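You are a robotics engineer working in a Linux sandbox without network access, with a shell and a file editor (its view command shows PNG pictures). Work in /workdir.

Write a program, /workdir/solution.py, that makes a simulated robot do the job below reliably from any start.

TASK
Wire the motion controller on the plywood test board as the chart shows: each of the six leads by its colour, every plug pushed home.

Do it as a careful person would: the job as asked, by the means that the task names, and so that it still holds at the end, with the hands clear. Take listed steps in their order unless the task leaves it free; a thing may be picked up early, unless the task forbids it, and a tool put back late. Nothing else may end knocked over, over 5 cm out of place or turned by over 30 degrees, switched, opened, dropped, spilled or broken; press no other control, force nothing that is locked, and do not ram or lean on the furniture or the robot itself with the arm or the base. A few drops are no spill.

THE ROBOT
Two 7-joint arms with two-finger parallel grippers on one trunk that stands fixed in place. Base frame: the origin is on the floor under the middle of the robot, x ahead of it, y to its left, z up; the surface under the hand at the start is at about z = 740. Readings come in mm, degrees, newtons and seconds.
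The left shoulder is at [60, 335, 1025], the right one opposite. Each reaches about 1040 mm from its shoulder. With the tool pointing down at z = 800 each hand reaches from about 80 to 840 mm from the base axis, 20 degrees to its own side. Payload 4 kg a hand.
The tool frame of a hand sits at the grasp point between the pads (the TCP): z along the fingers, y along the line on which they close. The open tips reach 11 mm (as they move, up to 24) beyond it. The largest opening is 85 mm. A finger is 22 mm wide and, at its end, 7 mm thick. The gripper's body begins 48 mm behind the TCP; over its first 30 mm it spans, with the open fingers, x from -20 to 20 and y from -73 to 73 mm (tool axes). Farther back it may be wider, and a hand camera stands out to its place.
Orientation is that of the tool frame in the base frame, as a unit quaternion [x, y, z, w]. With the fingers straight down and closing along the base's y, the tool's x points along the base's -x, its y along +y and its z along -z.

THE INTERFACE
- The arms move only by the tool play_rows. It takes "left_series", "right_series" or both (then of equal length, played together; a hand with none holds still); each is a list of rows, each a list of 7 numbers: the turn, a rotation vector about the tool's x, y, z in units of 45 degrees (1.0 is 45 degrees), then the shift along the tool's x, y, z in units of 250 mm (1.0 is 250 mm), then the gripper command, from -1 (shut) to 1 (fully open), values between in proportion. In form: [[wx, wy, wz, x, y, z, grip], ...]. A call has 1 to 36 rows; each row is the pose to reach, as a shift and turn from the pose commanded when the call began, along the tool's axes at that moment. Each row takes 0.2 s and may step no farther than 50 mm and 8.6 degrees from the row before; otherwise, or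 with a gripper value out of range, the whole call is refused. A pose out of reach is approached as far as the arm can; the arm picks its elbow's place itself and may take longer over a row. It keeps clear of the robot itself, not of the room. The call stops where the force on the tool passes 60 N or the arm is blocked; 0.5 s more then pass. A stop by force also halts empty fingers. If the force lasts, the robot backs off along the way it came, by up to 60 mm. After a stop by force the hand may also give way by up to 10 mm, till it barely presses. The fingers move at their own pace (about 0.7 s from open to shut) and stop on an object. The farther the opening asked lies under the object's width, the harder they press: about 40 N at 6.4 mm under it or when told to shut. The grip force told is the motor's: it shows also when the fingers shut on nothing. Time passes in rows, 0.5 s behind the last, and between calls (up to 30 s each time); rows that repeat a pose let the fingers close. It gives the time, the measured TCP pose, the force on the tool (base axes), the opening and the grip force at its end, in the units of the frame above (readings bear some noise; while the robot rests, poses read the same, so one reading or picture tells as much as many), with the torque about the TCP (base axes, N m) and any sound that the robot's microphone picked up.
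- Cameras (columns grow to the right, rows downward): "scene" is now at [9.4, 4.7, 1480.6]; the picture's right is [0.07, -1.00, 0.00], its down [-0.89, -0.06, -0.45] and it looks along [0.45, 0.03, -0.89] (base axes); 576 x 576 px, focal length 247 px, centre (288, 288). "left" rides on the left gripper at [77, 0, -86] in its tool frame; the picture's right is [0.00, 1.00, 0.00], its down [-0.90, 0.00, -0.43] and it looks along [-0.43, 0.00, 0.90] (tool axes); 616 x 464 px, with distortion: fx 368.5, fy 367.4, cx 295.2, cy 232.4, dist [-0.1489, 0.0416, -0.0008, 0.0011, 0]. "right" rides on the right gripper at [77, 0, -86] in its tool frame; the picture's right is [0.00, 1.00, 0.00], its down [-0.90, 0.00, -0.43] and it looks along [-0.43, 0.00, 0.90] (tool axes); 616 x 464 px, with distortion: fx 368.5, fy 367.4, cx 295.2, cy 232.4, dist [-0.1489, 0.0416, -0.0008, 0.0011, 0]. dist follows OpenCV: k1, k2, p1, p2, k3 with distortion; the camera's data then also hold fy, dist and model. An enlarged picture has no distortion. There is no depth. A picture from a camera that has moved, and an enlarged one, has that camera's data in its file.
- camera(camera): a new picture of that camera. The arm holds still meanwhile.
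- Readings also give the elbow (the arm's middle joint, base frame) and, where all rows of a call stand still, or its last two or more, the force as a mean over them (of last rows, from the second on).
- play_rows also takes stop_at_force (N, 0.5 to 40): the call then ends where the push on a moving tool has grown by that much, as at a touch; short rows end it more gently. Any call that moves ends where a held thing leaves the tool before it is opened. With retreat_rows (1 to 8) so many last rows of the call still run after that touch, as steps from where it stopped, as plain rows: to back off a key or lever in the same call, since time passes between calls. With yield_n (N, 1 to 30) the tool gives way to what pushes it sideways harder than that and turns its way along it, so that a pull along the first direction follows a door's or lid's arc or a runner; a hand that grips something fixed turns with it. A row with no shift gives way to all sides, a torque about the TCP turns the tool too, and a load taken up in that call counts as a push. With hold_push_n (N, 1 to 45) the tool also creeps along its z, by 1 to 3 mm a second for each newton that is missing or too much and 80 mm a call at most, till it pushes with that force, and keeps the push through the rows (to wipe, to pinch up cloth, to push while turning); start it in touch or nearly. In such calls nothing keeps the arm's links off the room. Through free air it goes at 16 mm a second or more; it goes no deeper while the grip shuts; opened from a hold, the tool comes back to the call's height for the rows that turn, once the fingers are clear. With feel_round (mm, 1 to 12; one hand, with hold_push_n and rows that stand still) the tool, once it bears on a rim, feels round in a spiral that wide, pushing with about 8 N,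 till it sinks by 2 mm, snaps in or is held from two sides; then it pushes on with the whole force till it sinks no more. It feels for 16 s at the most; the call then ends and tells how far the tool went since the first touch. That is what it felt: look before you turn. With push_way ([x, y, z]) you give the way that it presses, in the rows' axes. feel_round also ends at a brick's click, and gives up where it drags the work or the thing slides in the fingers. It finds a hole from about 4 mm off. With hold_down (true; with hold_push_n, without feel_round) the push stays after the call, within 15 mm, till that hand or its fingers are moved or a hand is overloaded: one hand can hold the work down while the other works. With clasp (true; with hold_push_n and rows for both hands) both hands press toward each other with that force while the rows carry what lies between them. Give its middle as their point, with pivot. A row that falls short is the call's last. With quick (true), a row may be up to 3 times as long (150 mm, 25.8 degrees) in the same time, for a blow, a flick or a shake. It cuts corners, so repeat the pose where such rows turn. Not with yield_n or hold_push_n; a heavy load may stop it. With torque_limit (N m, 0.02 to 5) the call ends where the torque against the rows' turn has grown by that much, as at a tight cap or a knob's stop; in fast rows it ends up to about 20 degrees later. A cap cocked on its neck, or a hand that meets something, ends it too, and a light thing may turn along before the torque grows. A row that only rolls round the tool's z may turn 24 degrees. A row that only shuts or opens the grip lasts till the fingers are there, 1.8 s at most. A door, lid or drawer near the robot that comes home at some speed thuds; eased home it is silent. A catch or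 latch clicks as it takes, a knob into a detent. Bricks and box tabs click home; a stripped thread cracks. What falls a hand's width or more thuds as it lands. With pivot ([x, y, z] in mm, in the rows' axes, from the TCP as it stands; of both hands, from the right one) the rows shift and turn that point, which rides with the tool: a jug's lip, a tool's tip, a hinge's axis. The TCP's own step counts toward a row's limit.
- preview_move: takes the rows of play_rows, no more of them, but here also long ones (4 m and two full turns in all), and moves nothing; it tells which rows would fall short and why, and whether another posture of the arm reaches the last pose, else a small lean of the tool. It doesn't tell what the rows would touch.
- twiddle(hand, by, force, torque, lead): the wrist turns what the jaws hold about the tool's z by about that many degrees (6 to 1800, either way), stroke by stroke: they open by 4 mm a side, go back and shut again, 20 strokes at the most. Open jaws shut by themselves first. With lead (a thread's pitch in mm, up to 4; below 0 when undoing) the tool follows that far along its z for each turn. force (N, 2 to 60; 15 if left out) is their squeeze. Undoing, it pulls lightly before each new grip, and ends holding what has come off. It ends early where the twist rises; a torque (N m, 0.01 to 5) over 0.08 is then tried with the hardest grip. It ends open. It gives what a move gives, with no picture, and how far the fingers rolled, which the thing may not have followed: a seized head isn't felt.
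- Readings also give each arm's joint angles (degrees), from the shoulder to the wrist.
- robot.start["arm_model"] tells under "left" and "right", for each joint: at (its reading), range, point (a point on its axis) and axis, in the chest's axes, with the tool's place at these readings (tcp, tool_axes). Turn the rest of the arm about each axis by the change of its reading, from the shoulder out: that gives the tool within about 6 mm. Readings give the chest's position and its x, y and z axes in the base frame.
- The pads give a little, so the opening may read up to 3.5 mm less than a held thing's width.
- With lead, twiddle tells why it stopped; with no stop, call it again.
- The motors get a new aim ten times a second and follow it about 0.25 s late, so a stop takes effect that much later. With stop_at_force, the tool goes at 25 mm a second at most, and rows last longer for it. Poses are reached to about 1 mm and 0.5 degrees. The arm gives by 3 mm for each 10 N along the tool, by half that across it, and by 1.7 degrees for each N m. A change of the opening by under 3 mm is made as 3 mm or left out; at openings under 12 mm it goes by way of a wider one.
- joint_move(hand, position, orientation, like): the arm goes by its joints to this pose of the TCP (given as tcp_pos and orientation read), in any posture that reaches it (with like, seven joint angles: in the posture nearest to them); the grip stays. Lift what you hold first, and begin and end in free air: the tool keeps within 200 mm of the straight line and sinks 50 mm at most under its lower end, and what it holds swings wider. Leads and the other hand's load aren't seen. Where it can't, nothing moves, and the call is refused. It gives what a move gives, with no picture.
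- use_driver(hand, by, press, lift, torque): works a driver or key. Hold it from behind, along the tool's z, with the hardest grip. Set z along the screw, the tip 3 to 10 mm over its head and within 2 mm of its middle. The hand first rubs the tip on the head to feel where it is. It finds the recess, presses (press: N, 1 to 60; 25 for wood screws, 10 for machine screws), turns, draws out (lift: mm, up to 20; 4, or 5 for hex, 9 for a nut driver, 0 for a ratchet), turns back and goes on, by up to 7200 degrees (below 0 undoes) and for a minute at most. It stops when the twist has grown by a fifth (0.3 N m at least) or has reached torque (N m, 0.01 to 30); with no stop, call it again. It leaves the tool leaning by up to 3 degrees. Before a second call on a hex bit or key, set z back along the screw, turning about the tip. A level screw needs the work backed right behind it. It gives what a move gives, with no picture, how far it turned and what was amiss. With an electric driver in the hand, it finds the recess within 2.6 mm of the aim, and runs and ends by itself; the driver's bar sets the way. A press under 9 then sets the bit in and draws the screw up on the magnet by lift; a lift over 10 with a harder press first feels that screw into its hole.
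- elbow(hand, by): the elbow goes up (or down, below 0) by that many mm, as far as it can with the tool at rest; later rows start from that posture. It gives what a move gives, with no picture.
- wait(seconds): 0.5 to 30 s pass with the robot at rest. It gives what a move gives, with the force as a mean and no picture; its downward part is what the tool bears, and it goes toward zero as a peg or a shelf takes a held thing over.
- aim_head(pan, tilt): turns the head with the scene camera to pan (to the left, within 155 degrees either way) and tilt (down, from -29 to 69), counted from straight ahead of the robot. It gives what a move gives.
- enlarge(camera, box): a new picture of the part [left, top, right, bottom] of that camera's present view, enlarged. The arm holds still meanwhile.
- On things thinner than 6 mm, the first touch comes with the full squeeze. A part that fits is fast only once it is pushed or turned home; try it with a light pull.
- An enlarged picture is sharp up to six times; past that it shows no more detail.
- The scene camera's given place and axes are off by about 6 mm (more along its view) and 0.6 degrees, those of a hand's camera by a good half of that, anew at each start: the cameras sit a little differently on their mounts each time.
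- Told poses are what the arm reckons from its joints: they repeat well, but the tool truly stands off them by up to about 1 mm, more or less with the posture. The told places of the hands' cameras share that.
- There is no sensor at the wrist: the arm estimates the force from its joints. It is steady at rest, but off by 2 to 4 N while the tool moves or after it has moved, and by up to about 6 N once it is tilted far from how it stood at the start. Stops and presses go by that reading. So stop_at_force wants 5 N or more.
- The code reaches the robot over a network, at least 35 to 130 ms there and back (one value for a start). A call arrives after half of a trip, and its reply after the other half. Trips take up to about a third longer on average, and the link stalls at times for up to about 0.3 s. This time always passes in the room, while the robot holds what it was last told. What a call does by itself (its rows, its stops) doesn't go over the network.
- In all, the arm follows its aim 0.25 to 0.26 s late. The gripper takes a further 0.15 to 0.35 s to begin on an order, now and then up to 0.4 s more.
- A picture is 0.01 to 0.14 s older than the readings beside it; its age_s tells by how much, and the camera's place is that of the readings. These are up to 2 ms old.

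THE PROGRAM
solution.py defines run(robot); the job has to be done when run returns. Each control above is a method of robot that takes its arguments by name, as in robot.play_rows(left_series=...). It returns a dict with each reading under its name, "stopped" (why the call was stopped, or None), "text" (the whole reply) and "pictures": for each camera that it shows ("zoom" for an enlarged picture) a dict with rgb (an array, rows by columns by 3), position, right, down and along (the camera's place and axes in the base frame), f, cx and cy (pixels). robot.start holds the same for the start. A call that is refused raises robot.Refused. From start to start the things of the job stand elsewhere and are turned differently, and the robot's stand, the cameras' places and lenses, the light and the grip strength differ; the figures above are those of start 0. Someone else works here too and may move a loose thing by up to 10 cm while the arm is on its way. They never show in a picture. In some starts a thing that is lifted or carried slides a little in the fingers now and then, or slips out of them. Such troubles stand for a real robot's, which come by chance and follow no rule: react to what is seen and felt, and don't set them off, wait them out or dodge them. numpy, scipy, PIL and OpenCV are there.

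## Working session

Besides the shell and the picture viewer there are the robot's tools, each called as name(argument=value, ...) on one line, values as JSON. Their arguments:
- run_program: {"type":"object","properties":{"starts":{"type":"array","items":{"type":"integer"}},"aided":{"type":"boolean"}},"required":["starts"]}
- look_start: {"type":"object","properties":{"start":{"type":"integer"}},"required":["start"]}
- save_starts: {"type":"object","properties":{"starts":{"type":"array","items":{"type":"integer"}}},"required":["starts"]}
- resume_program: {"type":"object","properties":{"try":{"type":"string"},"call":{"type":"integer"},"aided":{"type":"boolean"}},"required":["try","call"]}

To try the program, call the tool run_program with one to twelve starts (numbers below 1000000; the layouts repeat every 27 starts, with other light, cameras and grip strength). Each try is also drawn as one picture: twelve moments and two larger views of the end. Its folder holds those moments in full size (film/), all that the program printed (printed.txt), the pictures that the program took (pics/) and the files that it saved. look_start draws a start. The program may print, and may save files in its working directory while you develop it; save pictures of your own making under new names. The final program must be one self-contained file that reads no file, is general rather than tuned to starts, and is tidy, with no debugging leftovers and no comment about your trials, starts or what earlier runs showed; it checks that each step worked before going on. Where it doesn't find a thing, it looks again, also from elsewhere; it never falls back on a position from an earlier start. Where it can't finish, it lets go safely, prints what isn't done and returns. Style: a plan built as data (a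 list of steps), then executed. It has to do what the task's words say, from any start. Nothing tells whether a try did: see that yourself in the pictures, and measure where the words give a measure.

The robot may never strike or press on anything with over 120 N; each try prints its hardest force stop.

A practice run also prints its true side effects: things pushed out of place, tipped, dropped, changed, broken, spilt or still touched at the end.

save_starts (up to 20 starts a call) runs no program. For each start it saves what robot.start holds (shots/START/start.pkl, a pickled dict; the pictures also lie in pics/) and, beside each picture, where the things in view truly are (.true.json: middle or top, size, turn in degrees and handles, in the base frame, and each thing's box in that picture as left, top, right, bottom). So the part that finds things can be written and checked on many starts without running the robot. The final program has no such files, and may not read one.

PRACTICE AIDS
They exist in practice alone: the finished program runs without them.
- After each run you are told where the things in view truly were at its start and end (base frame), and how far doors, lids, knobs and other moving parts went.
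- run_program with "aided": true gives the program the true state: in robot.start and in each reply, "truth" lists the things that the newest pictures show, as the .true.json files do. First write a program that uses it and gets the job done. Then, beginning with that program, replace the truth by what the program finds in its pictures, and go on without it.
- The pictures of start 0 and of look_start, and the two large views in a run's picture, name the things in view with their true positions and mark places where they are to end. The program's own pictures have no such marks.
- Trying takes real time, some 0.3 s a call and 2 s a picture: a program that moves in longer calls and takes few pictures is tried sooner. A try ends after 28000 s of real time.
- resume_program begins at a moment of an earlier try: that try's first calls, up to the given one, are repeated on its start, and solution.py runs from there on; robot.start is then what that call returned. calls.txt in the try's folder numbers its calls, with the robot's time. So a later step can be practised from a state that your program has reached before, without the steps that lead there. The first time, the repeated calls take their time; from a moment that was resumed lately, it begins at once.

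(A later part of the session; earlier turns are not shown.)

```bash
cd /workdir && cat src/e_job.py; cat dev/debug.py dev/common.py dev/build.sh dev/lg.sh dev/pk.py
```

```text
# ---------------------------------------------------------------- the job

TABLE_Z = 740.0             # about; the survey of the board tells it more closely
LEAN = 35.0                 # of the tool against the plug that it pushes
PUSH = 20.0
HANGING_HEIGHT = 45.0       # of a hanging plug's front over the table
TRAVEL_HEIGHT = 260.0       # over the table: clear of the leads that are plugged in
FINGER_THICKNESS = 7.8
PARKS = {'left': np.array([480.0, 340.0, 1060.0]), 'right': np.array([480.0, -290.0, 1060.0])}

# The grasp for pushing: the plug's pose in the tool's axes.  Its cord leaves past the gripper's body.
PUSH_GRASP = Pose(np.array([6.45, 0.0, 32.0]), turn(LEFT * LEAN))


@dataclass
class Hold:
    """What a hand holds, and how the other end of the lead hangs from it."""
    width: float
    side: np.ndarray            # where the upright tool's camera is when the hanging plug is square to the board
    drop: np.ndarray            # the hanging plug's front, in the upright tool's axes
    plug: Pose = None           # in the tool's axes, if it is held fit for pushing
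    socket: str = None          # the socket that it has gone into
    seated: bool = False


Grasp = namedtuple('Grasp', 'merit place cord opening behind')


class Job:
    """The steps of the job.  Each does only what is still missing, so that it can be taken again."""

    def __init__(self, robot):
        self.cell = Cell(robot)
        self.arms = self.cell.arms
        self.board = None
        self.wired = set()

    # ---- places

    @property
    def table_z(self):
        return self.board.place[2] - BOARD_HEIGHT

    @property
    def station(self):
        """The bare spot of the table, in front of the board, over which leads are hung."""
        return self.board.place - 150 * AHEAD - BOARD_HEIGHT * UP

    def socket(self, name):
        return Pose(self.board.place + self.board.axes @ SOCKETS[name], self.board.axes)

    def socket_for(self, arm, lead):
        return lead.device if arm is self.cell.left else lead.controller

    def kind_for(self, arm, lead):
        """The plug's kind with its x toward the side to which the arm leans."""
        kind = lead.kind
        return kind._replace(width=kind.height, height=kind.width) if arm is self.cell.left else kind

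    def over_table(self, place, height):
        return np.array([place[0], place[1], self.table_z + height])

    def on_bare_table(self, points):
        offset = points[..., :2] - self.board.place[:2]
        return ~np.all(np.abs(offset - BOARD_MIDDLE) < BOARD_HALF_SIZE, axis=-1)

    # ---- ways

    def rise(self, arm, height=TRAVEL_HEIGHT):
        if arm.place[2] < self.table_z + height - 1:
            place = self.over_table(arm.place, height)
            arm.move(place, arm.within_reach(place, arm.axes))

    def travel(self, arm, place, axes):
        """Take an empty hand up, over and down to a pose."""
        self.rise(arm)
        above = self.over_table(place, max(TRAVEL_HEIGHT, place[2] - self.table_z))
        leant = arm.within_reach(above, axes)
        if arm.route(above, leant, 45.0):
            arm.move(above, leant, 45.0)
        else:
            arm.swing_to(above, leant)
        if above[2] > place[2]:
            arm.move(place, axes)

    def park(self):
        """Take the hands out of the head's view."""
        for arm in self.arms:
            if self.board:
                self.rise(arm)
            arm.swing_to(PARKS[arm.hand], leaning(LEFT))

    # ---- getting to know the place

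    def find_board(self):
        self.park()
        for pan, tilt in ((4, 52), (30, 52), (-25, 52), (4, 66)):
            self.cell.call('aim_head', pan=pan, tilt=tilt)
            picture = self.cell.overview = self.cell.look('scene')
            picture.table_colour = picture.colour_at((np.array([400, 50, TABLE_Z]) + grid((60, 4), (250, 4), (0, 1)))[None])
            self.cell.table_colour['scene'] = picture.table_colour
            board, sureness = spot_board(picture, TABLE_Z)
            if sureness > 0.55:
                self.board = board
                return
        raise Setback('the board is not to be seen')

    def calibrate(self, hand):
        """Learn the table's colour in a hand's camera, and from the fingertips where that camera truly sits."""
        arm = getattr(self.cell, hand)
        for offset in (0, 50, -50):
            self.travel(arm, self.station + offset * LEFT + 90 * UP, leaning(LEFT))
            arm.grip(30)
            arm.camera_shift, tool = np.zeros(3), Pose(*arm.measured)
            picture = arm.look(tool.place + 18 * tool.axes[:, 2], 45)
            between = tool.place + (grid((12, 2), (6, 2), (0, 1)) + [0, 0, 20]) @ tool.axes.T
            picture.table_colour = self.cell.table_colour[hand] = picture.colour_at(between[None])
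            seen, support = fit_fingers(picture, tool, arm.width)
            if support > 0.6:
                arm.camera_shift = (tool.place - seen.place) @ tool.axes
                break
        else:
            raise Setback(f'the {hand} camera does not show the fingertips')
        self.travel(arm, PARKS[hand], leaning(LEFT))

    def survey(self):
        """Fix the board's pose from the holes of its sockets."""
        arm = self.cell.right
        arm.grip(OPEN)
        for offset in ((-70, 0, 130), (-80, 25, 160), (-60, -25, 150)):
            self.travel(arm, self.board.place + offset, leaning(arm.side, LEAN))
            board, support = fit_board([arm.look()], self.board)
            if support > 0.7:
                self.board = board
                return
        raise Setback('the sockets are not where the board should have them')

    # ---- picking a lead off the table

    def find_lead(self, lead):
        """Where the head's camera sees the plugs of a lead."""
        self.park()
        looks = [(20, 260), (20, -260), (-200, 0), (-150, 400), (-150, -400), (250, 400), (250, -400)]
        for offset in looks:
            picture = self.cell.look('scene', self.over_table(self.board.place + [*offset, 0], 0), 520)
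            plugs = spot_plugs(picture, lead, self.table_z, self.on_bare_table)
            if plugs and plugs[0][0] > 0.7:
                return [plug for _, plug in plugs]
        raise Setback(f'the {lead.colour} lead is not to be seen')

    def picking_axes(self, arm, place, cord):
        """The tool nearly upright, its camera over the cord, and leant away from the chart if that is near."""
        lean = np.interp(place[0] - self.board.place[0], [110, 170], [0, 8])
        return arm.within_reach(place, turn(LEFT * -lean) @ leaning(cord))

    def grasps(self, picture, lead, plug):
        """The ways to take a lying plug, by its body or by the cord behind it, with their merits."""
        like, free = picture.likeness(lead.colour), picture.likeness('table')
        plug, _ = fit_outline([(picture, like)], plug_outline(lead.kind), plug, [5, 0.3, 5, 3, 10, 0.1], (3, 2, 1.5, 1))
        across, cord = level(plug.axes[:, 0]), -level(plug.axes[:, 2])
        for behind, width, height, merit in ((0, lead.kind.width, 6, 1.0), (40, 4, 2, 0.6), (60, 4, 2, 0.5)):
            place = self.over_table(centre_of(plug) + behind * cord, height)
            if behind:
                offsets = np.arange(-8, 8.1, 0.5)
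                strip = place + offsets[:, None] * across + np.arange(-6, 6.1)[:, None, None] * cord
                profile = np.convolve(picture.sample(like, strip).mean(0), np.ones(7) / 7, 'same') - np.abs(offsets) / 50
                if profile.max() < 0.4:
                    continue
                place = place + offsets[profile.argmax()] * across
            for gap in (7, 3.5):
                sideways = np.arange(width / 2 + 3, width / 2 + gap + FINGER_THICKNESS + 1.5)
                prints = (place + np.r_[sideways, -sideways][:, None] * across
                          + np.arange(-12, 12.1, 1.5)[:, None, None] * cord)
                blocked = 1 - (picture.sample(free, prints) * picture.shows(prints) > 0.3).mean()
                far = max(0.0, place[0] - self.board.place[0] - 100) / 400
                yield Grasp(merit + gap / 40 - 8 * blocked - far, place, cord, width + 2 * gap, behind)

    def best_grasp(self, arm, lead, near, reach):
        """The best grasp that the hand's camera shows within reach of a place, or None."""
        def allowed(points):
            return np.linalg.norm((points - near)[..., :2], axis=-1) < reach

        picture = arm.look()
        grasps = [grasp for _, plug in spot_plugs(picture, lead, self.table_z, allowed)
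                  for grasp in self.grasps(picture, lead, plug)]
        return max(grasps, key=lambda grasp: grasp.merit, default=None)

    def pick_up(self, lead):
        """Take one end of a lead off the table and lift it till the other end hangs."""
        if any(arm.held for arm in self.arms):
            return
        plug = min(self.find_lead(lead), key=lambda plug: plug.place[0])
        arm = self.cell.left if plug.place[1] > self.board.place[1] else self.cell.right
        grasp = Grasp(0, centre_of(plug), -level(plug.axes[:, 2]), 30, 0)
        arm.grip(grasp.opening)
        for _ in range(4):
            place = self.over_table(grasp.place, 110)
            axes = self.picking_axes(arm, place, grasp.cord)
            if np.linalg.norm(place - arm.place) > 150:
                self.travel(arm, place, axes)
            else:
                arm.move(place, axes)
            last, grasp = grasp, self.best_grasp(arm, lead, grasp.place, 160)
            if grasp is None:
                raise Setback(f'the {lead.colour} lead is no longer where it was seen')
            if np.linalg.norm(grasp.place - last.place) < 3 + 47 * (last.merit == 0):
                break
        axes = self.picking_axes(arm, grasp.place, grasp.cord)
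        low = self.over_table(grasp.place, 2.5) - FINGER_TIP * axes[:, 2]
        low = low + UP * abs(axes[2, 1]) * (grasp.opening / 2 + FINGER_THICKNESS)
        arm.opening = grasp.opening
        arm.move(low + 25 * UP, axes)
        if grasp.behind:
            arm.move(low - 6 * UP, step=3, stop_at_force=6)
            arm.move(arm.place + UP)
        elif arm.move(low, step=5, stop_at_force=8)['stopped'] and arm.place[2] > low[2] + 6:
            raise Setback(f'the fingers met something over the {lead.colour} plug')
        arm.grip(SHUT)
        least, most = (1.5, 6) if grasp.behind else (lead.kind.width - 2, lead.kind.height + 1.5)
        if not least < arm.width < most:
            raise Setback(f'the fingers closed to {arm.width:.0f} mm at the {lead.colour} lead')
        arm.held = Hold(arm.width, -arm.outward, np.array([57.0, 0, 350 - grasp.behind]))
        self.lift(arm)

    def lift(self, arm):
        """Lift what a hand holds till the lead hangs clear, and bring it round the board's corner."""
        self.rise(arm, arm.held.drop[2] + HANGING_HEIGHT + 25)
        if arm.place[0] > self.station[0] + 60:
            corner = np.array([self.station[0], arm.place[1], arm.place[2]])
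            arm.move(corner, arm.within_reach(corner, leaning(arm.axes[:, 0])), 25)

    # ---- getting both plugs into the grasp for pushing

    def showing_pose(self, holder):
        """The holder's pose at which the other end of its lead hangs square over the station."""
        axes = leaning(holder.held.side)
        for _ in range(3):
            place = self.station + HANGING_HEIGHT * UP - leaning(holder.held.side) @ holder.held.drop
        return place, holder.within_reach(place, axes)

    def taking_pose(self, plug, back=0.0):
        """The tool's pose that has an upright plug in the grasp for pushing, or so far short of that."""
        axes = leaning(plug.axes[:, 0], LEAN)
        return plug.place - axes @ PUSH_GRASP.place - back * axes[:, 2], axes

    def take_other_end(self, lead):
        """Let the hand that does not yet hold a plug fit for pushing take the hanging one."""
        holder = max(self.arms, key=lambda arm: (bool(arm.held and arm.held.plug), bool(arm.held)))
        taker = self.cell.other(holder)
        if taker.held and taker.held.plug:
            return
        if taker.held:
            self.hang_from(holder, taker)
        plug = self.find_hanging(holder, taker, lead)
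        taker.move(*self.taking_pose(plug), step=15)
        kind = self.kind_for(taker, lead)
        seen, support = fit_plug([taker.look(centre_of(plug), 60)], lead.colour, kind, plug, ((8, 1), (12, 4)), [20, 20, 20, 3, 1, 10])
        taker.move(taker.place + self.taking_pose(Pose(seen.place, plug.axes))[0] - taker.measured[0])
        taker.grip(SHUT)
        if abs(taker.width - kind.height) > 2.2:
            raise Setback(f'the fingers closed to {taker.width:.0f} mm on the hanging {lead.colour} plug')
        taker.held = Hold(taker.width, taker.side, np.array([-80.0, 0, 290]), PUSH_GRASP)
        self.check_grasp(taker, lead)

    def hang_from(self, holder, giver):
        """The holder goes up while the other hand comes down and lets its plug hang."""
        away = level(leaning(giver.held.side) @ -giver.held.drop)
        leant = turn(np.cross(UP, away) * LEAN) @ leaning(giver.held.side)
        self.cell.move({holder: (self.station + 110 * holder.side + 230 * UP, leaning(holder.side, LEAN)),
                        giver: (self.station + 110 * away + 230 * UP, leant)})
        self.cell.move({holder: self.showing_pose(holder),
                        giver: (self.station + 15 * away + (HANGING_HEIGHT + 65) * UP, leant)})
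        giver.held = None
        giver.grip(45)
        giver.move(giver.place + 130 * away + 40 * UP, step=20)

    def find_hanging(self, holder, taker, lead):
        """Bring the taker's open fingers up to the hanging plug, square to it, and return that plug's pose."""
        kind = self.kind_for(taker, lead)
        for _ in range(4):
            holder.move(*self.showing_pose(holder), step=25)
            plug = upright(self.station + HANGING_HEIGHT * UP, taker.side)
            taker.opening = 60
            self.travel(taker, *self.taking_pose(plug, 90))
            self.cell.call('wait', seconds=15)
            far = taker.look(plug.place, 170)
            plug, support = fit_plug([far], lead.colour, kind, plug, ((70, 2), (60, 12)), [20, 20, 20, 3, 1, 20],
                                     range(-45, 45, 15))
            if support < 0.45:
                raise Setback(f'the {lead.colour} plug does not hang where it should')
            roll = (tilt_and_yaw(plug.axes)[1] - tilt_and_yaw(leaning(taker.side))[1] + 45) % 90 - 45
            plug = upright(plug.place, turn(UP * roll) @ taker.side)
            if abs(roll) < 20:
                taker.move(*self.taking_pose(plug, 30), step=20)
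                near = taker.look(centre_of(plug), 70)
                plug, support = fit_plug([near], lead.colour, kind, plug, ((20, 1), (24, 6)), [20, 20, 20, 3, 1, 10])
                if support < 0.5:
                    raise Setback(f'the hanging {lead.colour} plug is not clear to see')
                if lead.kind is not BLOCK or nose_is_broad(near, plug) == (kind.height > kind.width):
                    return plug
                roll += 90
                taker.move(*self.taking_pose(plug, 120))
            sides = [s * turn(UP * -roll) @ holder.held.side for s in (1, -1)]
            holder.held.side = min(sides, key=lambda side: leaning(side) @ holder.held.drop @ turn(UP * -27) @ holder.outward)
        raise Setback(f'the {lead.colour} plug does not hang square')

    def check_grasp(self, arm, lead):
        """See how the plug sits in the fingers; one that sits badly counts as merely held."""
        arm.look(arm.plug.place - 6 * arm.plug.axes[:, 2], 60)

    # ---- plugging in

    def pushing_pose(self, arm, lead, front):
        """The tool's pose that has its plug upright and square to the socket, with its front at a place."""
        yaw = 30 if arm is self.cell.left and lead.kind is not BLOCK else 0       # keeps the camera off the motors
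        axes = leaning(turn(UP * yaw) @ self.board.axes @ arm.side) @ arm.held.plug.axes.T
        return front - axes @ arm.held.plug.place, axes

    def carry(self, lead):
        """Bring both plugs over their sockets."""
        left, right = self.arms
        starts = {left: self.station + [50, 60, 230], right: self.station + [-80, -40, 230]}
        sockets = {arm: self.socket(self.socket_for(arm, lead)).place for arm in self.arms}
        for fronts in (starts, {arm: self.over_table(place, 230) for arm, place in sockets.items()},
                       {arm: place + (lead.kind.nose + 45) * UP for arm, place in sockets.items()}):
            self.cell.move({arm: self.pushing_pose(arm, lead, front) for arm, front in fronts.items()}, 30)

    def aim(self, arm, lead):
        """Set a plug's nose just over its socket, by two pictures from different heights."""
        socket, pictures = self.socket(self.socket_for(arm, lead)), []
        for height in (45, 8):
            arm.move(*self.pushing_pose(arm, lead, socket.place + (lead.kind.nose + height) * UP), step=20)
            pictures.append(arm.look(socket.place, 50))
            socket, support = fit_socket(pictures, socket, lead.kind.hole)
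            if support < 0.5:
                raise Setback(f'the socket {self.socket_for(arm, lead)} is not clear to see')
            if height > 20:
                self.check_grasp(arm, lead)
        arm.move(*self.pushing_pose(arm, lead, socket.place + (lead.kind.nose + 2) * UP), step=10)
        return socket

    def press(self, arm, poses, force, **options):
        """Play poses while pressing straight down; tells whether a plug was heard to snap home."""
        reply = self.cell.play({arm: poses}, hold_push_n=force, push_way=(arm.axes.T @ -UP).tolist(), **options)
        arm.take_measured_pose()
        return 'snap' in reply['text']

    def plug_in(self, lead, hand):
        arm = getattr(self.cell, hand)
        for _ in range(3):
            if arm.held.seated:
                return
            socket = self.aim(arm, lead)
            arm.held.socket = self.socket_for(arm, lead)
            snapped = self.press(arm, [(arm.place, arm.axes)] * 3, PUSH, feel_round=5)
            if not snapped and arm.plug.place[2] < socket.place[2] + lead.kind.nose - 2:
                angles = np.interp(np.arange(35), [1, 8, 10, 24, 26, 33], [0, 7, 7, -7, -7, 0])
                rocking = [(arm.place, arm.axes @ turn(LEFT * angle)) for angle in angles]
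                snapped = self.press(arm, rocking, PUSH, pivot=arm.held.plug.place.tolist())
                self.press(arm, [(arm.place, arm.axes)] * 8, 2)
            arm.held.seated = snapped
            if not snapped:
                self.unplug(arm)
        if not arm.held.seated:
            arm.held.plug = None
            raise Setback(f'the {lead.colour} plug does not go into {self.socket_for(arm, lead)}')

    def unplug(self, arm):
        arm.move(arm.place + 40 * UP, step=5)
        arm.held.socket, arm.held.seated = None, False

    def let_go(self, lead):
        """Open both hands and draw them back along their fingers."""
        for arm in self.arms:
            arm.held = None
            arm.grip(30)
        self.wired.add(lead)
        self.cell.move({arm: (arm.place - 120 * arm.axes[:, 2], arm.axes) for arm in self.arms}, 20)


PLAN = [('find_board',), ('calibrate', 'left'), ('calibrate', 'right'), ('survey',)]
for lead in CHART:
    PLAN += [('pick_up', lead), ('take_other_end', lead), ('take_other_end', lead), ('carry', lead),
             ('plug_in', lead, 'left'), ('plug_in', lead, 'right'), ('let_go', lead)]
PLAN += [('park',)]


def run(robot):
    job = Job(robot)
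    for step, *arguments in PLAN:
        getattr(job, step)(*arguments)


# ======== development wrapper
import pickle, time, traceback, functools
np.set_printoptions(precision=1, suppress=True, linewidth=220)
LOG = open('log.txt', 'w'); CTX = {'n': 0, 'job': None, 'tag': '', 'truth': []}
def log(*a):
    j = CTX['job']; print('%6.1f' % (j.cell.readings['time_s'] if j else 0), *a, file=LOG); LOG.flush()
def short(v):
    if isinstance(v, Arm): return v.hand
    if isinstance(v, Lead): return v.colour
    if isinstance(v, Pose): return f'<{v.place} z{np.round(v.axes[:,2]*57.3,0)} x{np.round(v.axes[:,0]*57.3,0)}>'
    if isinstance(v, Picture): return f'pic{getattr(v,"n","")}'
    if isinstance(v, Grasp): return f'Grasp({v.merit:.2f} {v.place} {v.opening} {v.behind})'
    if isinstance(v, PlugKind): return f'K{v.width}'
    if isinstance(v, (list, tuple)): return '[' + ' '.join(short(x) for x in v[:4]) + ']'
    if isinstance(v, float): return '%.2f' % v
    if callable(v): return ''
    return str(v).replace('\n', '')
_look = Cell.look
def look(self, camera, at=None, field=None, shift=np.zeros(3)):
    p = _look(self, camera, at, field, shift); CTX['n'] += 1; p.n = CTX['n']
    d = dict(p.__dict__); d['rgb'] = np.round(d['rgb']).astype('u1'); d['tag'] = CTX['tag']; d['truth'] = CTX['truth']
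    if camera != 'scene':
        a = getattr(self, camera); d['tool'] = a.measured; d['width'] = a.width
    pickle.dump(d, open(f'p{p.n:03d}_{camera}.pkl', 'wb'))
    return p
Cell.look = look
_call = Cell.call
def call(self, tool, **k):
    r = _call(self, tool, **k)
    t = r.get('truth')
    if t: CTX['truth'] = t['things'] if isinstance(t, dict) else t
    extra = [l[:150] for l in r['text'].split('\n') if l and not l.startswith(('left', 'right', 'chest', 'head', 'time'))]
    if extra or 'hold_push_n' in k: log('      !', tool, {a: b for a, b in k.items() if 'series' not in a and a != 'push_way'}, extra)
    return r
Cell.call = call
def truth_of(colour):
    return [(np.array(t['centre']), t.get('yaw'), t.get('tilt')) for t in CTX['truth'] if t['name'] == colour + ' plug']
def traced(f, show_args=True):
    @functools.wraps(f)
    def g(*a, **k):
        r = f(*a, **k)
        if f.__name__ == 'fit_plug':
            log('    fit_plug', short(a[0]), 'exp', short(a[3]), '->', short(r), 'd', r[0].place - a[3].place)
            pickle.dump(dict(pics=[p.n for p in a[0]], colour=a[1], kind=tuple(a[2]), expected=tuple(a[3]), args=a[4:], result=tuple(r[0]), q=r[1]), open(f'f{a[0][-1].n:03d}_plug.pkl', 'wb'))
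        elif f.__name__ == 'fit_socket':
            log('    fit_socket', short(a[0]), r[0].place, 'd', r[0].place - a[1].place, 'q %.2f' % r[1])
            pickle.dump(dict(pics=[p.n for p in a[0]], expected=tuple(a[1]), hole=a[2], result=tuple(r[0]), q=r[1]), open(f'f{a[0][-1].n:03d}_socket.pkl', 'wb'))
        else: log('   ', f.__name__, short(a[0]), '->', short(r))
        return r
    return g
for _n in ('fit_plug', 'fit_socket', 'spot_plugs', 'fit_board', 'spot_board', 'nose_is_broad'):
    if _n in globals(): globals()[_n] = traced(globals()[_n])
def step_traced(name):
    f = getattr(Job, name)
    def g(self, *a, **k):
        CTX['job'] = self; CTX['tag'] = name + ' ' + ' '.join(short(x) for x in a if isinstance(x, (Arm, Lead, str)))
        log('>', CTX['tag'])
        try: r = f(self, *a, **k)
        except Setback as e: log('  SETBACK in', name, e); raise
        if name in DETAIL:
            log('  <', name, short(r), *[f'| {x.hand[0]} {x.measured[0]} w{x.width} F{x.reading("ft_force")} q{np.round(x.reading("joint angles")).astype(int)}' + (f' held {x.held.plug.place}' if x.held and x.held.plug else '') for x in self.arms])
        return r
    setattr(Job, name, g)
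DETAIL = ('best_grasp', 'pick_up', 'find_hanging', 'take_other_end', 'press', 'aim', 'plug_in', 'hang_from', 'carry')
for _n in [n for n in vars(Job) if callable(vars(Job)[n]) and n in DETAIL + ('find_board', 'calibrate', 'survey', 'find_lead', 'check_grasp', 'let_go', 'unplug', 'recover', 'inspect', 'give_up', 'sweep', 'put_down', 'regrip')]:
    step_traced(_n)
_run = run
def run(robot):
    try: _run(robot)
    except Exception: log(traceback.format_exc()); print('CRASH', traceback.format_exc()[-300:])
    log('END')
import pickle,glob,json,sys,time,os
for f in sorted(glob.glob('/workdir/src/[a-f]_*.py')): exec(compile(open(f).read(),f,'exec'))
np.set_printoptions(precision=2, suppress=True, linewidth=200)
def load(f):
    d=pickle.load(open(f,'rb')); p=Picture.__new__(Picture); p.__dict__.update(d); p.rgb=p.rgb.astype('f4'); return p
def truths(s): return json.load(open(f'/workdir/shots/{s%27}/pics/000_scene.true.json'))['things']
def sheet(ims,n,out,sc=1):
    ims=[cv2.resize(np.clip(i,0,255).astype('u1'),None,fx=sc,fy=sc,interpolation=cv2.INTER_AREA) for i in ims]
    ims=[i if i.ndim==3 else np.dstack([i]*3) for i in ims]
    H=max(i.shape[0] for i in ims);W=max(i.shape[1] for i in ims)
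    ims=[cv2.copyMakeBorder(i,0,H-i.shape[0],0,W-i.shape[1],0) for i in ims]
    while len(ims)%n: ims.append(np.zeros_like(ims[0]))
    cv2.imwrite(out,np.vstack([np.hstack(ims[i:i+n]) for i in range(0,len(ims),n)])[...,::-1])
#!/bin/bash
cd /workdir; cat src/[a-f]_*.py "$@" > solution.py; python3 -c "import ast;ast.parse(open('solution.py').read())" && wc -l solution.py
#!/bin/bash
# usage: lg.sh run_dir [width]
cut -c1-${2:-260} $1/log.txt | grep -v "^  File\|^    [a-z~]\|^  *[~^]"
import sys,cv2,numpy as np,pickle
out,n,sc=sys.argv[1],int(sys.argv[2]),float(sys.argv[3])
ims=[]
for f in sys.argv[4:]:
    im=np.ascontiguousarray(pickle.load(open(f,'rb'))['rgb'][...,::-1])
    im=cv2.resize(im,None,fx=sc,fy=sc,interpolation=cv2.INTER_AREA if sc<1 else cv2.INTER_CUBIC)
    cv2.putText(im,f.split('/')[-1][:-4],(4,16),0,0.55,(0,255,255),2)
    ims.append(im)
H=max(i.shape[0] for i in ims);W=max(i.shape[1] for i in ims)
ims=[cv2.copyMakeBorder(i,0,H-i.shape[0],0,W-i.shape[1],0) for i in ims]
while len(ims)%n: ims.append(np.zeros_like(ims[0]))
cv2.imwrite(out,np.vstack([np.hstack(ims[i:i+n]) for i in range(0,len(ims),n)]))
```

```bash
cd /workdir && dev/lg.sh runs/013_start3 240 | head -120; ls runs/013_start3 runs/012_start3 runs
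```

```text
   0.0 > find_board 
  26.3     spot_board pic1 -> [<[562. -30. 782.] z[ 0.  0. 57.] x[57.  0.  0.]> 0.88]
  26.3 > calibrate left
  39.7 > calibrate right
  49.3 > survey 
  55.5     fit_board [pic4] -> [<[555.  -26.2 782.3] z[ 0.  0. 57.] x[57.  0. -0.]> 0.93]
  55.5 > pick_up white
  55.5 > find_lead white
  61.6     spot_plugs pic5 -> []
  61.6     spot_plugs pic6 -> [[0.8609153 <[ 699.1 -306.6  746.9] z[-6. 57.  0.] x[-57.  -6.   0.]>] [0.85731274 <[ 739.6 -297.6  746.9] z[-6. 57.  0.] x[-57.  -6.   0.]>]]
  71.6 > best_grasp right white
  71.6     spot_plugs pic7 -> [[0.9017438 <[ 713.  -281.6  746.9] z[-18.  54.   0.] x[-54. -18.   0.]>] [0.8916166 <[ 676.6 -290.1  746.9] z[-6. 57.  0.] x[-57.  -6.   0.]>]]
  71.6   < best_grasp Grasp(1.12 [ 678.  -303.7  746.3] 26.4 0) | l [ 479.3  340.6 1059.7] w30.4 F[1.  1.2 2.6] q[ -6  16  -6  86   2  79 -90] | r [ 700.9 -319.7  851. ] w29.6 F[-0.2 -0.3  1.1] q[ 18  55  39  64 -34  67 -65]
  84.4   < pick_up None | l [ 479.4  340.6 1059.7] w30.4 F[-0.7  0.9  2. ] q[ -6  16  -6  86   2  79 -90] | r [ 405.2 -303.3 1160.9] w12.0 F[-0.6 -0.6  0.3] q[ 43   4  44  82  -3  95 -78]
  84.4 > take_other_end white
  84.4 > find_hanging right left white
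 109.3     fit_plug [pic8] exp <[405.  -26.2 785.3] z[ -0.  -0. -57.] x[ 0. 57.  0.]> -> [<[403.  -26.6 778.9] z[ -1.  -0. -57.] x[-10.  56.  -0.]> 1.00] d [-2.  -0.4 -6.4]
 111.5     fit_plug [pic9] exp <[403.  -26.6 778.9] z[  0.  -0. -57.] x[-10.  56.   0.]> -> [<[403.4 -23.5 783.4] z[ -2.  -0. -57.] x[-7. 57. -0.]> 0.98] d [0.4 3.1 4.5]
 111.5   < find_hanging <[403.4 -23.5 783.4] z[ -2.  -0. -57.] x[-7. 57. -0.]> | l [395.4   4.2 833.5] w60.4 F[ 0.9 -2.1  1.4] q[ -5  42 -44 125 -60   0 -66] | r [ 406.   -82.9 1135.9] w12.0 F[-1.8  0.2  0.9] q[46 15 16 72 -4 93 58]
 112.8     fit_plug [pic10] exp <[403.4 -23.5 783.4] z[ -2.  -0. -57.] x[-7. 57. -0.]> -> [<[404.9 -45.5 774.1] z[ -1.  -0. -57.] x[-7. 57. -0.]> 0.61] d [  1.5 -22.1  -9.3]
 115.6 > check_grasp left white
 115.6   < take_other_end None | l [403.1 -32.4 804. ] w12.0 F[-0.5  1.   3.7] q[  1  48 -42 120 -58  -1 -65] held [ 6.5  0.  32. ] | r [ 405.9  -82.9 1135.9] w12.0 F[-1.9 -0.1 -0.3] q[46 15 16 72 -4 93 58]
 115.6 > take_other_end white
 115.6 > hang_from left right
 124.7   < hang_from None | l [ 403.7   54.8 1075.3] w12.0 F[0.6 1.  1.8] q[  29   18  -14   79    5   83 -133] held [ 6.5  0.  32. ] | r [ 405.3 -170.8  890.4] w44.8 F[-0.6  0.9 -0.2] q[ 11  25  19 123 -56  54 139]
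 124.7 > find_hanging left right white
 147.7     fit_plug [pic12] exp <[405.  -26.2 785.3] z[  0.   0. -57.] x[-57.  -0.   0.]> -> [<[402.9  -2.9 783. ] z[  0.   8. -57.] x[-57.   3.   0.]> 1.00] d [-2.2 23.3 -2.2]
 149.7     fit_plug [pic13] exp <[402.9  -2.9 783. ] z[  0.  -0. -57.] x[-57.   3.   0.]> -> [<[405.6  -2.8 782.6] z[  0.   8. -57.] x[-57.  -3.  -1.]> 0.98] d [ 2.7  0.1 -0.5]
 149.7   < find_hanging <[405.6  -2.8 782.6] z[  0.   8. -57.] x[-57.  -3.  -1.]> | l [ 403.7   54.8 1075.3] w12.0 F[-0.4  0.   0.1] q[  29   18  -14   79    5   83 -133] held [ 6.5  0.  32. ] | r [373.9  -0.6 838. ] w59.6 F[-0.4 -0.6 -0.8]
 151.2     fit_plug [pic14] exp <[405.6  -2.8 782.6] z[  0.   8. -57.] x[-57.  -3.  -1.]> -> [<[407.8  -2.3 782.3] z[  0.   9. -57.] x[-56. -10.  -2.]> 0.84] d [ 2.2  0.5 -0.3]
 154.0 > check_grasp right white
 154.0   < take_other_end None | l [ 403.7   54.8 1075.3] w12.0 F[-0.5 -0.1  0.2] q[  29   18  -14   79    5   83 -133] held [ 6.5  0.  32. ] | r [395.3  -2.8 812.8] w13.2 F[-1.6 -0.5 -0.5] q[ 63  36  -1 124  90  30  36] held [ 6.5  0.  32.
 154.0 > carry white
 163.7   < carry None | l [ 651.3 -161.3  863.4] w12.0 F[-2.6 -0.5  4.3] q[  31   53   -6   68  -21   28 -138] held [ 6.5  0.  32. ] | r [543.  -89.3 871.6] w12.8 F[-2.1 -1.  -0.5] q[ 52  31  19 116  65  12  81] held [ 6.5  0.  32. ]
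 163.7 > plug_in white left
 163.7 > aim left white
 165.5     fit_socket [pic16] [ 662.7 -172.3  774.3] d [ 2.5  1.1 -0. ] q 1.00
 165.5 > check_grasp left white
 167.9     fit_socket [pic16 pic18] [ 662.4 -171.8  774.8] d [-0.3  0.5  0.5] q 1.00
 170.0   < aim <[ 662.4 -171.8  774.8] z[ 0.  0. 57.] x[57.  0. -0.]> | l [ 654.  -160.4  821.4] w12.0 F[-2.1 -0.7  4.3] q[  30   57   -8   69  -22   24 -135] held [ 6.5  0.  32. ] | r [543.2 -89.3 872. ] w12.8 F[-2.  -1.3 -0.6] q[ 52  31  
 170.0 > press left
 188.0       ! play_rows {'hold_push_n': 20.0, 'feel_round': 5} ['the left tool went since the first touch: [-1.2, -7.9, -0.1]']
 188.0   < press False | l [ 652.9 -168.7  807. ] w12.0 F[ 0.1  1.1 11.2] q[  30   59   -8   68  -24   23 -132] held [ 6.5  0.  32. ] | r [543.2 -89.3 872.1] w12.8 F[-0.1 -1.2 -1.1] q[ 52  31  19 116  65  12  81] held [ 6.5  0.  32. ]
 188.0 > press left
 195.6       ! play_rows {'hold_push_n': 20.0, 'pivot': [6.45, 0.0, 32.0]} []
 195.6   < press False | l [ 653.3 -169.9  806.8] w12.0 F[-0.9  4.2 19.9] q[  30   59   -8   69  -25   22 -130] held [ 6.5  0.  32. ] | r [543.3 -89.2 872.1] w13.2 F[-1.1 -2.  -0.4] q[ 52  31  19 116  65  12  81] held [ 6.5  0.  32. ]
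 195.6 > press left
 197.8       ! play_rows {'hold_push_n': 2} []
 197.8   < press False | l [ 647.9 -170.5  809.2] w12.0 F[-0.9  1.8  3.9] q[  31   58   -7   68  -25   24 -131] held [ 6.5  0.  32. ] | r [543.4 -89.3 872.2] w13.2 F[-2.2 -1.9 -1. ] q[ 52  31  19 116  65  12  81] held [ 6.5  0.  32. ]
 197.8 > unplug left
 201.0 > aim left white
 202.8     fit_socket [pic19] [ 662.8 -171.7  774.3] d [ 2.6  1.6 -0. ] q 1.00
 202.8 > check_grasp left white
 205.1     fit_socket [pic19 pic21] [ 662.4 -171.3  774.8] d [-0.4  0.4  0.5] q 0.98
 207.2   < aim <[ 662.4 -171.3  774.8] z[ 0.  0. 57.] x[57.  0. -0.]> | l [ 656.7 -160.6  821.4] w12.0 F[-1.3  0.9  5.3] q[  31   57   -5   68  -26   26 -132] held [ 6.5  0.  32. ] | r [543.6 -89.3 871.9] w13.2 F[-1.7 -2.1 -0.8] q[ 52  31  
 207.2 > press left
 221.6       ! play_rows {'hold_push_n': 20.0, 'feel_round': 5} ['the left tool went since the first touch: [-8.2, -8.9, -0.1]']
 221.6   < press False | l [ 648.6 -169.5  806.6] w12.0 F[ 5.7 -0.6 12.7] q[  32   58   -6   69  -28   24 -129] held [ 6.5  0.  32. ] | r [542.  -88.6 871.6] w13.2 F[-4.7 -1.  -1.7] q[ 52  31  19 116  65  12  80] held [ 6.5  0.  32. ]
 221.6 > press left
 229.2       ! play_rows {'hold_push_n': 20.0, 'pivot': [6.45, 0.0, 32.0]} []
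 229.2   < press False | l [ 648.9 -169.3  806.4] w12.0 F[ 1.2  4.2 20.7] q[  31   58   -6   70  -30   23 -127] held [ 6.5  0.  32. ] | r [542.  -88.9 871.8] w13.2 F[-3.9 -1.5 -1.3] q[ 52  31  19 116  65  12  80] held [ 6.5  0.  32. ]
 229.2 > press left
 231.4       ! play_rows {'hold_push_n': 2} []
 231.4   < press False | l [ 644.8 -168.1  806.6] w12.0 F[ 3.9 -1.   0.5] q[  31   58   -5   69  -29   25 -127] held [ 6.5  0.  32. ] | r [542. -89. 873.] w13.2 F[-6.6 -1.   1.2] q[ 52  31  20 117  66  12  80] held [ 6.5  0.  32. ]
 231.4 > unplug left
 234.6 > aim left white
 236.4     fit_socket [pic22] [ 662.7 -172.2  774.3] d [ 2.4  1.2 -0. ] q 1.00
 236.4 > check_grasp left white
 238.7     fit_socket [pic22 pic24] [ 662.6 -172.   774.5] d [-0.1  0.2  0.2] q 1.00
 240.9   < aim <[ 662.6 -172.   774.5] z[ 0.  0. 57.] x[57.  0. -0.]> | l [ 656.3 -160.7  820.6] w12.0 F[-1.   0.7  3.1] q[  33   57   -2   68  -30   26 -130] held [ 6.5  0.  32. ] | r [543.2 -89.5 871.9] w13.2 F[-1.1 -0.1 -0.4] q[ 52  31  
 240.9 > press left
 258.9       ! play_rows {'hold_push_n': 20.0, 'feel_round': 5} ['the left tool went since the first touch: [4.9, -1.1, -0.1]']
 258.9   < press False | l [ 661.2 -161.7  806.8] w12.0 F[ 1.3  5.5 11. ] q[  33   58   -2   68  -32   24 -128] held [ 6.5  0.  32. ] | r [543.1 -89.4 872. ] w13.2 F[-0.6 -0.3 -0.4] q[ 52  31  19 116  65  12  81] held [ 6.5  0.  32. ]
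 258.9 > press left
 266.4       ! play_rows {'hold_push_n': 20.0, 'pivot': [6.45, 0.0, 32.0]} []
 266.4   < press False | l [ 661.1 -162.   806.8] w12.0 F[-5.4 11.5 21.5] q[  33   58   -2   69  -33   23 -126] held [ 6.5  0.  32. ] | r [542.9 -89.3 872.2] w13.2 F[-1.6 -0.6 -0.4] q[ 52  31  19 116  65  12  81] held [ 6.5  0.  32. ]
 266.4 > press left
 268.6       ! play_rows {'hold_push_n': 2} []
 268.6   < press False | l [ 654.3 -167.2  810. ] w12.0 F[-1.1 -0.3  2.2] q[  34   58   -1   68  -33   25 -127] held [ 6.5  0.  32. ] | r [543.2 -89.5 871.9] w13.2 F[-1.7 -0.6 -0.8] q[ 52  31  19 116  65  12  81] held [ 6.5  0.  32. ]
 268.6 > unplug left
 271.9   SETBACK in plug_in the white plug does not go into PLATE
 271.9 Traceback (most recent call last):
<run_path>.Setback: the white plug does not go into PLATE

 271.9 END
runs:
003_start0
004_start0
005_start0
006_start0
007_start0
008_start0
008_start27
009_start0
009_start27
010_start0
010_start27
011_start12
011_start19
011_start22
011_start3
012_start12
012_start3
013_start12
013_start3

runs/012_start3:
calls.txt
f008_plug.pkl
f009_plug.pkl
f010_plug.pkl
film
film.png
log.txt
p001_scene.pkl
p002_left.pkl
p003_right.pkl
p004_right.pkl
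p005_scene.pkl
p006_scene.pkl
p007_right.pkl
p008_left.pkl
p009_left.pkl
p010_left.pkl
pics
printed.txt
solution.py

runs/013_start3:
calls.txt
f008_plug.pkl
f009_plug.pkl
f010_plug.pkl
f012_plug.pkl
f013_plug.pkl
f014_plug.pkl
f016_socket.pkl
f018_socket.pkl
f019_socket.pkl
f021_socket.pkl
f022_socket.pkl
f024_socket.pkl
film
film.png
log.txt
p001_scene.pkl
p002_left.pkl
p003_right.pkl
p004_right.pkl
p005_scene.pkl
p006_scene.pkl
p007_right.pkl
p008_left.pkl
p009_left.pkl
p010_left.pkl
p011_left.pkl
p012_right.pkl
p013_right.pkl
p014_right.pkl
p015_right.pkl
p016_left.pkl
p017_left.pkl
p018_left.pkl
p019_left.pkl
p020_left.pkl
p021_left.pkl
p022_left.pkl
p023_left.pkl
p024_left.pkl
pics
printed.txt
solution.py
```

```bash
cd /workdir && dev/lg.sh runs/013_start12 240 | head -150; cat dev/v8.py dev/v1.py
```

```text
   0.0 > find_board 
  16.3     spot_board pic1 -> [<[606. 126. 782.] z[ 0.  0. 57.] x[57.  0.  0.]> 0.79]
  16.3 > calibrate left
  27.5 > calibrate right
  38.6 > survey 
  45.9     fit_board [pic4] -> [<[606.7 124.8 781.1] z[ 0. -0. 57.] x[57. -1. -0.]> 0.96]
  45.9 > pick_up white
  45.9 > find_lead white
  51.7     spot_plugs pic5 -> []
  51.7     spot_plugs pic6 -> [[0.92650473 <[787.4 -98.1 745.7] z[ 6. 57.  0.] x[-57.   6.   0.]>] [0.9174429 <[ 827.9 -104.1  745.7] z[ 6. 57.  0.] x[-57.   6.   0.]>]]
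  61.8 > best_grasp right white
  61.8     spot_plugs pic7 -> [[0.9336407 <[ 811.4 -101.1  745.7] z[ 6. 57.  0.] x[-57.   6.   0.]>] [0.92690027 <[770.9 -95.1 745.7] z[ 6. 57.  0.] x[-57.   6.   0.]>]]
  61.8   < best_grasp Grasp(1.02 [ 770.7 -106.6  745.1] 26.4 0) | l [ 480.2  339.5 1059.8] w30.4 F[ 0.3 -0.3  1.4] q[ -6  16  -6  86   2  78 -90] | r [ 785.6 -109.5  849.3] w29.6 F[ 0.4  1.3 -0.9] q[  26   68   37   33  -33   74 -103]
  74.2   < pick_up None | l [ 480.2  339.5 1059.7] w30.4 F[ 0.7 -0.5  1.2] q[ -6  16  -6  86   2  78 -90] | r [ 455.8 -106.4 1159.9] w12.5 F[ 2.4  1.9 -0.6] q[  55   23   45   62  -16  101 -112]
  74.2 > take_other_end white
  74.2 > find_hanging right left white
  98.9     fit_plug [pic8] exp <[456.7 124.8 784.1] z[ -0.  -0. -57.] x[ 0. 57.  0.]> -> [<[451.1 120.  769.3] z[ -0.  -0. -57.] x[-23.  52.   0.]> 1.00] d [ -5.6  -4.8 -14.8]
 120.7     fit_plug [pic9] exp <[456.7 124.8 784.1] z[ -0.  -0. -57.] x[ 0. 57.  0.]> -> [<[450.8 129.  776.9] z[ -1.  -0. -57.] x[-13.  56.   0.]> 1.00] d [-6.   4.2 -7.2]
 122.6     fit_plug [pic10] exp <[450.8 129.  776.9] z[  0.  -0. -57.] x[-13.  56.   0.]> -> [<[451.7 131.  780.2] z[ -3.  -1. -57.] x[-11.  56.  -0.]> 0.91] d [0.9 2.  3.3]
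 122.6   < find_hanging <[451.7 131.  780.2] z[ -3.  -1. -57.] x[-11.  56.  -0.]> | l [443.8 159.1 831.6] w60.4 F[3.5 0.5 1.4] q[-19  36 -25 125 -58  23 -49] | r [ 432.4   73.  1134.4] w12.2 F[ 0.1  0.9 -0.8] q[ 51  35  10  41  -6 104  22]
 125.6     fit_plug [pic11] exp <[451.7 131.  780.2] z[ -3.  -1. -57.] x[-11.  56.  -0.]> -> [<[459.9 136.1 782.6] z[ -1.  -0. -57.] x[-3. 57. -0.]> 0.50] d [8.2 5.1 2.4]
 128.5 > check_grasp left white
 128.5   < take_other_end None | l [457.5 148.7 812.2] w12.2 F[ 1.7 -1.6  1.1] q[-17  40 -26 122 -56  22 -50] held [ 6.5  0.  32. ] | r [ 432.4   73.  1134.4] w12.2 F[-0.1  1.3 -0.5] q[ 51  35  10  41  -6 104  22]
 128.5 > take_other_end white
 128.5 > hang_from left right
 138.8   < hang_from None | l [ 456.4  204.9 1074. ] w12.2 F[ 1.1 -0.4 -0.7] q[  26   14   12   85   -3   81 -104] held [ 6.5  0.  32. ] | r [389.5 -23.4 911.9] w45.2 F[-0.2  1.7 -1.3] q[ 41  18   7 119 -30  28  57]
 138.8 > find_hanging left right white
 162.2     fit_plug [pic13] exp <[456.7 124.8 784.1] z[  0.   0. -57.] x[-57.  -0.   0.]> -> [<[462.2 150.3 760.6] z[  0.   5. -57.] x[-57.   6.   0.]> 0.77] d [  5.5  25.5 -23.5]
 164.5     fit_plug [pic14] exp <[462.2 150.3 760.6] z[  0.  -0. -57.] x[-57.   6.   0.]> -> [<[456.1 151.8 766.9] z[  1.   8. -57.] x[-57.   6.  -0.]> 0.52] d [-6.1  1.6  6.3]
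 164.5   < find_hanging <[456.1 151.8 766.9] z[  1.   8. -57.] x[-57.   6.  -0.]> | l [ 456.4  204.9 1074.1] w12.2 F[ 0.7 -0.2  1.3] q[  26   14   12   85   -3   81 -104] held [ 6.5  0.  32. ] | r [430.9 153.7 815.1] w60.0 F[ 0.6  2.  -0.4]
 165.7     fit_plug [pic15] exp <[456.1 151.8 766.9] z[  1.   8. -57.] x[-57.   6.  -0.]> -> [<[459.1 151.7 764.4] z[  1.   9. -57.] x[-57.  -5.  -2.]> 0.74] d [ 3.  -0.2 -2.5]
 168.4 > check_grasp right white
 168.4   < take_other_end None | l [ 456.4  204.9 1074. ] w12.2 F[ 0.7 -0.1  1.4] q[  26   14   12   85   -3   81 -104] held [ 6.5  0.  32. ] | r [445.9 153.5 794.7] w13.3 F[1.  1.4 0. ] q[72 52  8 86 44 40 73] held [ 6.5  0.  32. ]
 168.4 > carry white
 177.9   < carry None | l [702.1 -12.2 860.8] w12.2 F[ 2.2 -0.3  1.4] q[  22   51    7   73  -49   39 -104] held [ 6.5  0.  32. ] | r [591.9  62.8 870.2] w13.3 F[0.9 1.1 0.4] q[ 53  44   9  87  39  31 101] held [ 6.5  0.  32. ]
 177.9 > plug_in white left
 177.9 > aim left white
 179.7     fit_socket [pic17] [712.8 -23.5 773.1] d [ 3.7  0.8 -0. ] q 1.00
 179.7 > check_grasp left white
 181.9     fit_socket [pic17 pic19] [712.1 -22.4 774.3] d [-0.7  1.1  1.2] q 1.00
 184.0   < aim <[712.1 -22.4 774.3] z[ 0. -0. 57.] x[57. -1. -0.]> | l [705.7 -10.1 820. ] w12.2 F[ 2.6 -0.2  2.3] q[  21   54    5   74  -51   35 -100] held [ 6.5  0.  32. ] | r [592.   62.9 870.5] w13.3 F[0.9 1.  0.4] q[ 53  44   9  87  3
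 184.0 > press left
 193.2       ! play_rows {'hold_push_n': 20.0, 'feel_round': 5} ['the left tool went since the first touch: [1.5, -3.3, -14.5]', 'heard: snap', 'stopped in row 3 (left hand): it sank and bears again, or is held from two sides; the commanded
 193.2   < press True | l [707.3 -13.6 803.2] w12.2 F[2.1 0.2 2.4] q[ 20  56   2  76 -54  29 -96] held [ 6.5  0.  32. ] | r [592.   62.8 870.5] w13.3 F[ 0.1  1.9 -1.3] q[ 53  44   9  87  39  31 101] held [ 6.5  0.  32. ]
 193.2   < plug_in None | l [707.3 -13.6 803.2] w12.2 F[2.1 0.2 2.4] q[ 20  56   2  76 -54  29 -96] held [ 6.5  0.  32. ] | r [592.   62.8 870.5] w13.3 F[ 0.1  1.9 -1.3] q[ 53  44   9  87  39  31 101] held [ 6.5  0.  32. ]
 193.2 > plug_in white right
 193.2 > aim right white
 195.0     fit_socket [pic20] [609.4  62.5 781.1] d [3.3 0.8 0. ] q 1.00
 195.0 > check_grasp right white
 197.1     fit_socket [pic20 pic22] [607.6  62.5 782.7] d [-1.8 -0.   1.6] q 0.96
 199.2   < aim <[607.6  62.5 782.7] z[ 0. -0. 57.] x[57. -1. -0.]> | l [707.3 -13.6 803.2] w12.2 F[2.1 0.2 2.6] q[ 20  56   2  76 -54  29 -96] held [ 6.5  0.  32. ] | r [593.7  63.3 828.9] w13.3 F[0.9 1.9 0.1] q[55 48 12 88 41 26 96] held [
 199.2 > press right
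 203.5       ! play_rows {'hold_push_n': 20.0, 'feel_round': 5} ['the right tool went since the first touch: [-3.9, 0.1, -13.5]', 'heard: snap', 'stopped in row 3 (right hand): it sank and bears again, or is held from two sides; the command
 203.5   < press True | l [707.3 -13.6 803.2] w12.2 F[2.4 0.6 2.6] q[ 20  56   2  76 -54  29 -96] held [ 6.5  0.  32. ] | r [591.7  62.1 812.7] w13.3 F[2.4 2.4 0.5] q[66 52 26 93 47 18 82] held [ 6.5  0.  32. ]
 203.5   < plug_in None | l [707.3 -13.6 803.2] w12.2 F[2.4 0.6 2.6] q[ 20  56   2  76 -54  29 -96] held [ 6.5  0.  32. ] | r [591.7  62.1 812.7] w13.3 F[2.4 2.4 0.5] q[66 52 26 93 47 18 82] held [ 6.5  0.  32. ]
 203.5 > let_go white
 208.2 > pick_up yellow
 208.2 > find_lead yellow
 216.9     spot_plugs pic23 -> [[0.86991835 <[571.6 363.6 745.7] z[ -6. -57.   0.] x[57. -6.  0.]>] [0.8462312 <[612.1 356.1 745.7] z[ -6. -57.   0.] x[57. -6.  0.]>]]
 221.1 > best_grasp left yellow
 221.1     spot_plugs pic24 -> [[0.97856694 <[601.6 351.6 745.7] z[ -6. -57.   0.] x[57. -6.  0.]>] [0.96233195 <[561.1 357.6 745.7] z[ -6. -57.   0.] x[57. -6.  0.]>]]
 221.1   < best_grasp Grasp(1.18 [602.3 363.5 745.1] 26.4 0) | l [573.3 376.3 848.1] w30.0 F[1.  1.1 2.8] q[ -9  40  -6  88   5  53 -82] | r [ 479.9 -290.5 1059.6] w30.0 F[0.  1.1 0.1] q[12 16  9 86 -2 79 87]
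 232.5   < pick_up None | l [ 456.9  363.  1158.9] w12.2 F[ 2.1 -0.5  0.5] q[ -9  12  -5  72   1  96 -78] | r [ 479.9 -290.4 1059.6] w30.0 F[ 0.3  0.2 -0.4] q[12 16  9 86 -2 79 87]
 232.5 > take_other_end yellow
 232.5 > find_hanging left right yellow
 258.4     fit_plug [pic25] exp <[456.7 124.8 784.1] z[  0.   0. -57.] x[-57.  -0.   0.]> -> [<[463.5 116.1 773.1] z[  0.   2. -57.] x[-56.  11.   0.]> 0.91] d [  6.8  -8.7 -11. ]
 260.3     fit_plug [pic26] exp <[463.5 116.1 773.1] z[  0.  -0. -57.] x[-56.  11.   0.]> -> [<[461.3 117.3 775.3] z[  0.   3. -57.] x[-57.   3.  -0.]> 0.95] d [-2.2  1.3  2.2]
 260.3   < find_hanging <[461.3 117.3 775.3] z[  0.   3. -57.] x[-57.   3.  -0.]> | l [ 456.5  181.5 1133.2] w12.2 F[0.6 0.5 1.5] q[ -6  19 -40  72  12  93  58] | r [434.5 121.8 827.2] w60.0 F[0.5 2.  0.6] q[64 48 -6 89 54 50 63]
 261.5     fit_plug [pic27] exp <[461.3 117.3 775.3] z[  0.   3. -57.] x[-57.   3.  -0.]> -> [<[469.1 116.1 772.7] z[  0.   3. -57.] x[-56.  10.   0.]> 0.82] d [ 7.8 -1.2 -2.6]
 264.1 > check_grasp right yellow
 264.1   < take_other_end None | l [ 456.5  181.5 1133.2] w12.2 F[0.7 0.3 1.7] q[ -6  19 -40  72  12  93  58] | r [455.7 116.7 802.2] w13.3 F[ 1.2  2.5 -0.1] q[62 49 -4 94 62 41 63] held [ 6.5  0.  32. ]
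 264.1 > take_other_end yellow
 264.1 > hang_from right left
 273.2   < hang_from None | l [456.7 287.1 911.2] w45.2 F[ 2.  -1.3  2.2] q[-38  30 -40 107  -4  50  95] | r [ 376.7  125.1 1074. ] w13.3 F[ 1.3  1.4 -1.4] q[ 44  37 -26  52  16  94 116] held [ 6.5  0.  32. ]
 273.2 > find_hanging right left yellow
 298.3     fit_plug [pic29] exp <[456.7 124.8 784.1] z[ -0.  -0. -57.] x[ 0. 57.  0.]> -> [<[382.8 227.  765.2] z[  0.   0. -57.] x[-41.  41.   0.]> 0.00] d [-73.9 102.3 -18.9]
 298.3   SETBACK in find_hanging the yellow plug does not hang where it should
 298.3   SETBACK in take_other_end the yellow plug does not hang where it should
 298.3 Traceback (most recent call last):
<run_path>.Setback: the yellow plug does not hang where it should

 298.3 END
exec(open('/workdir/dev/common.py').read())
ims=[]
for s in range(27):
    st=pickle.load(open(f'shots/{s}/start.pkl','rb')); p=Picture(st['pictures']['scene'])
    p.table_colour=p.colour_at((np.array([400,50,740.])+grid((60,4),(250,4),(0,1)))[None])
    B,q=spot_board(p,740)
    x,y=np.meshgrid(np.arange(420,-260,-2.),np.arange(520,-520,-2.),indexing='ij')
    im=np.ascontiguousarray(p.sample(p.rgb,np.dstack([x+B.place[0],y+B.place[1],x*0+740])))*1.3
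    for k in range(-400,401,100):
        cv2.line(im,((520-k)//2,0),((520-k)//2,340),(255,0,255),1); cv2.line(im,(0,(420-k)//2),(520,(420-k)//2),(255,0,255),1)
    for t in truths(s):
        if t['name'].endswith('plug'): c=t['centre']-B.place; cv2.circle(im,(int((520-c[1])/2),int((420-c[0])/2)),3,(255,255,0),-1)
    cv2.putText(im,f'{s} {q:.2f}',(4,20),0,0.7,(255,255,0),2); ims.append(im)
sheet(ims,5,'out/a.png',0.75)
exec(open('/workdir/dev/common.py').read())
def draw(pic,outline,im=None,col=(255,0,255)):
    im=np.ascontiguousarray(np.clip(pic.rgb*1.4,0,255)) if im is None else im
    for u,v in pic.project(outline.points): cv2.circle(im,(int(round(u*16)),int(round(v*16))),16,col,-1,shift=4)
    return im
def ld(f):
    p=load(f); p.rgb=cv2.GaussianBlur(p.rgb,(0,0),0.8); return p
if __name__=='__main__':
  ims=[]
  for s in (3,12,19,22):
    for h in ('right','left'):
        for w in (30,50):
            p=ld(f'runs/011_start{s}/{h}_f{w}.pkl'); tool=Pose(*p.tool)
            p.table_colour=p.colour_at((tool.place+tool.axes[:,2]*20+grid((12,2),(6,2),(0,1))@tool.axes.T)[None])
            t=time.time(); pose,q=fit_fingers(p,tool,p.width)
            print(s,h,w,p.width,np.exp(p.table_colour),(tool.place-pose.place)@tool.axes,round(q,2),round(time.time()-t,2))
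            if s in (3,22): ims.append(draw(p,finger_outline(p.width)(p,pose)))
  sheet(ims,4,'out/a.png',0.75)
```

```bash
cd /workdir && python3 dev/pk.py out/a.png 4 0.75 runs/013_start3/p0{08,09,10,11}_left.pkl runs/013_start3/p0{12,13,14,15}_right.pkl runs/013_start12/p0{09,10,11,12}_left.pkl runs/013_start12/p0{25,26,27,28}_right.pkl
```

```text
(no output)
```

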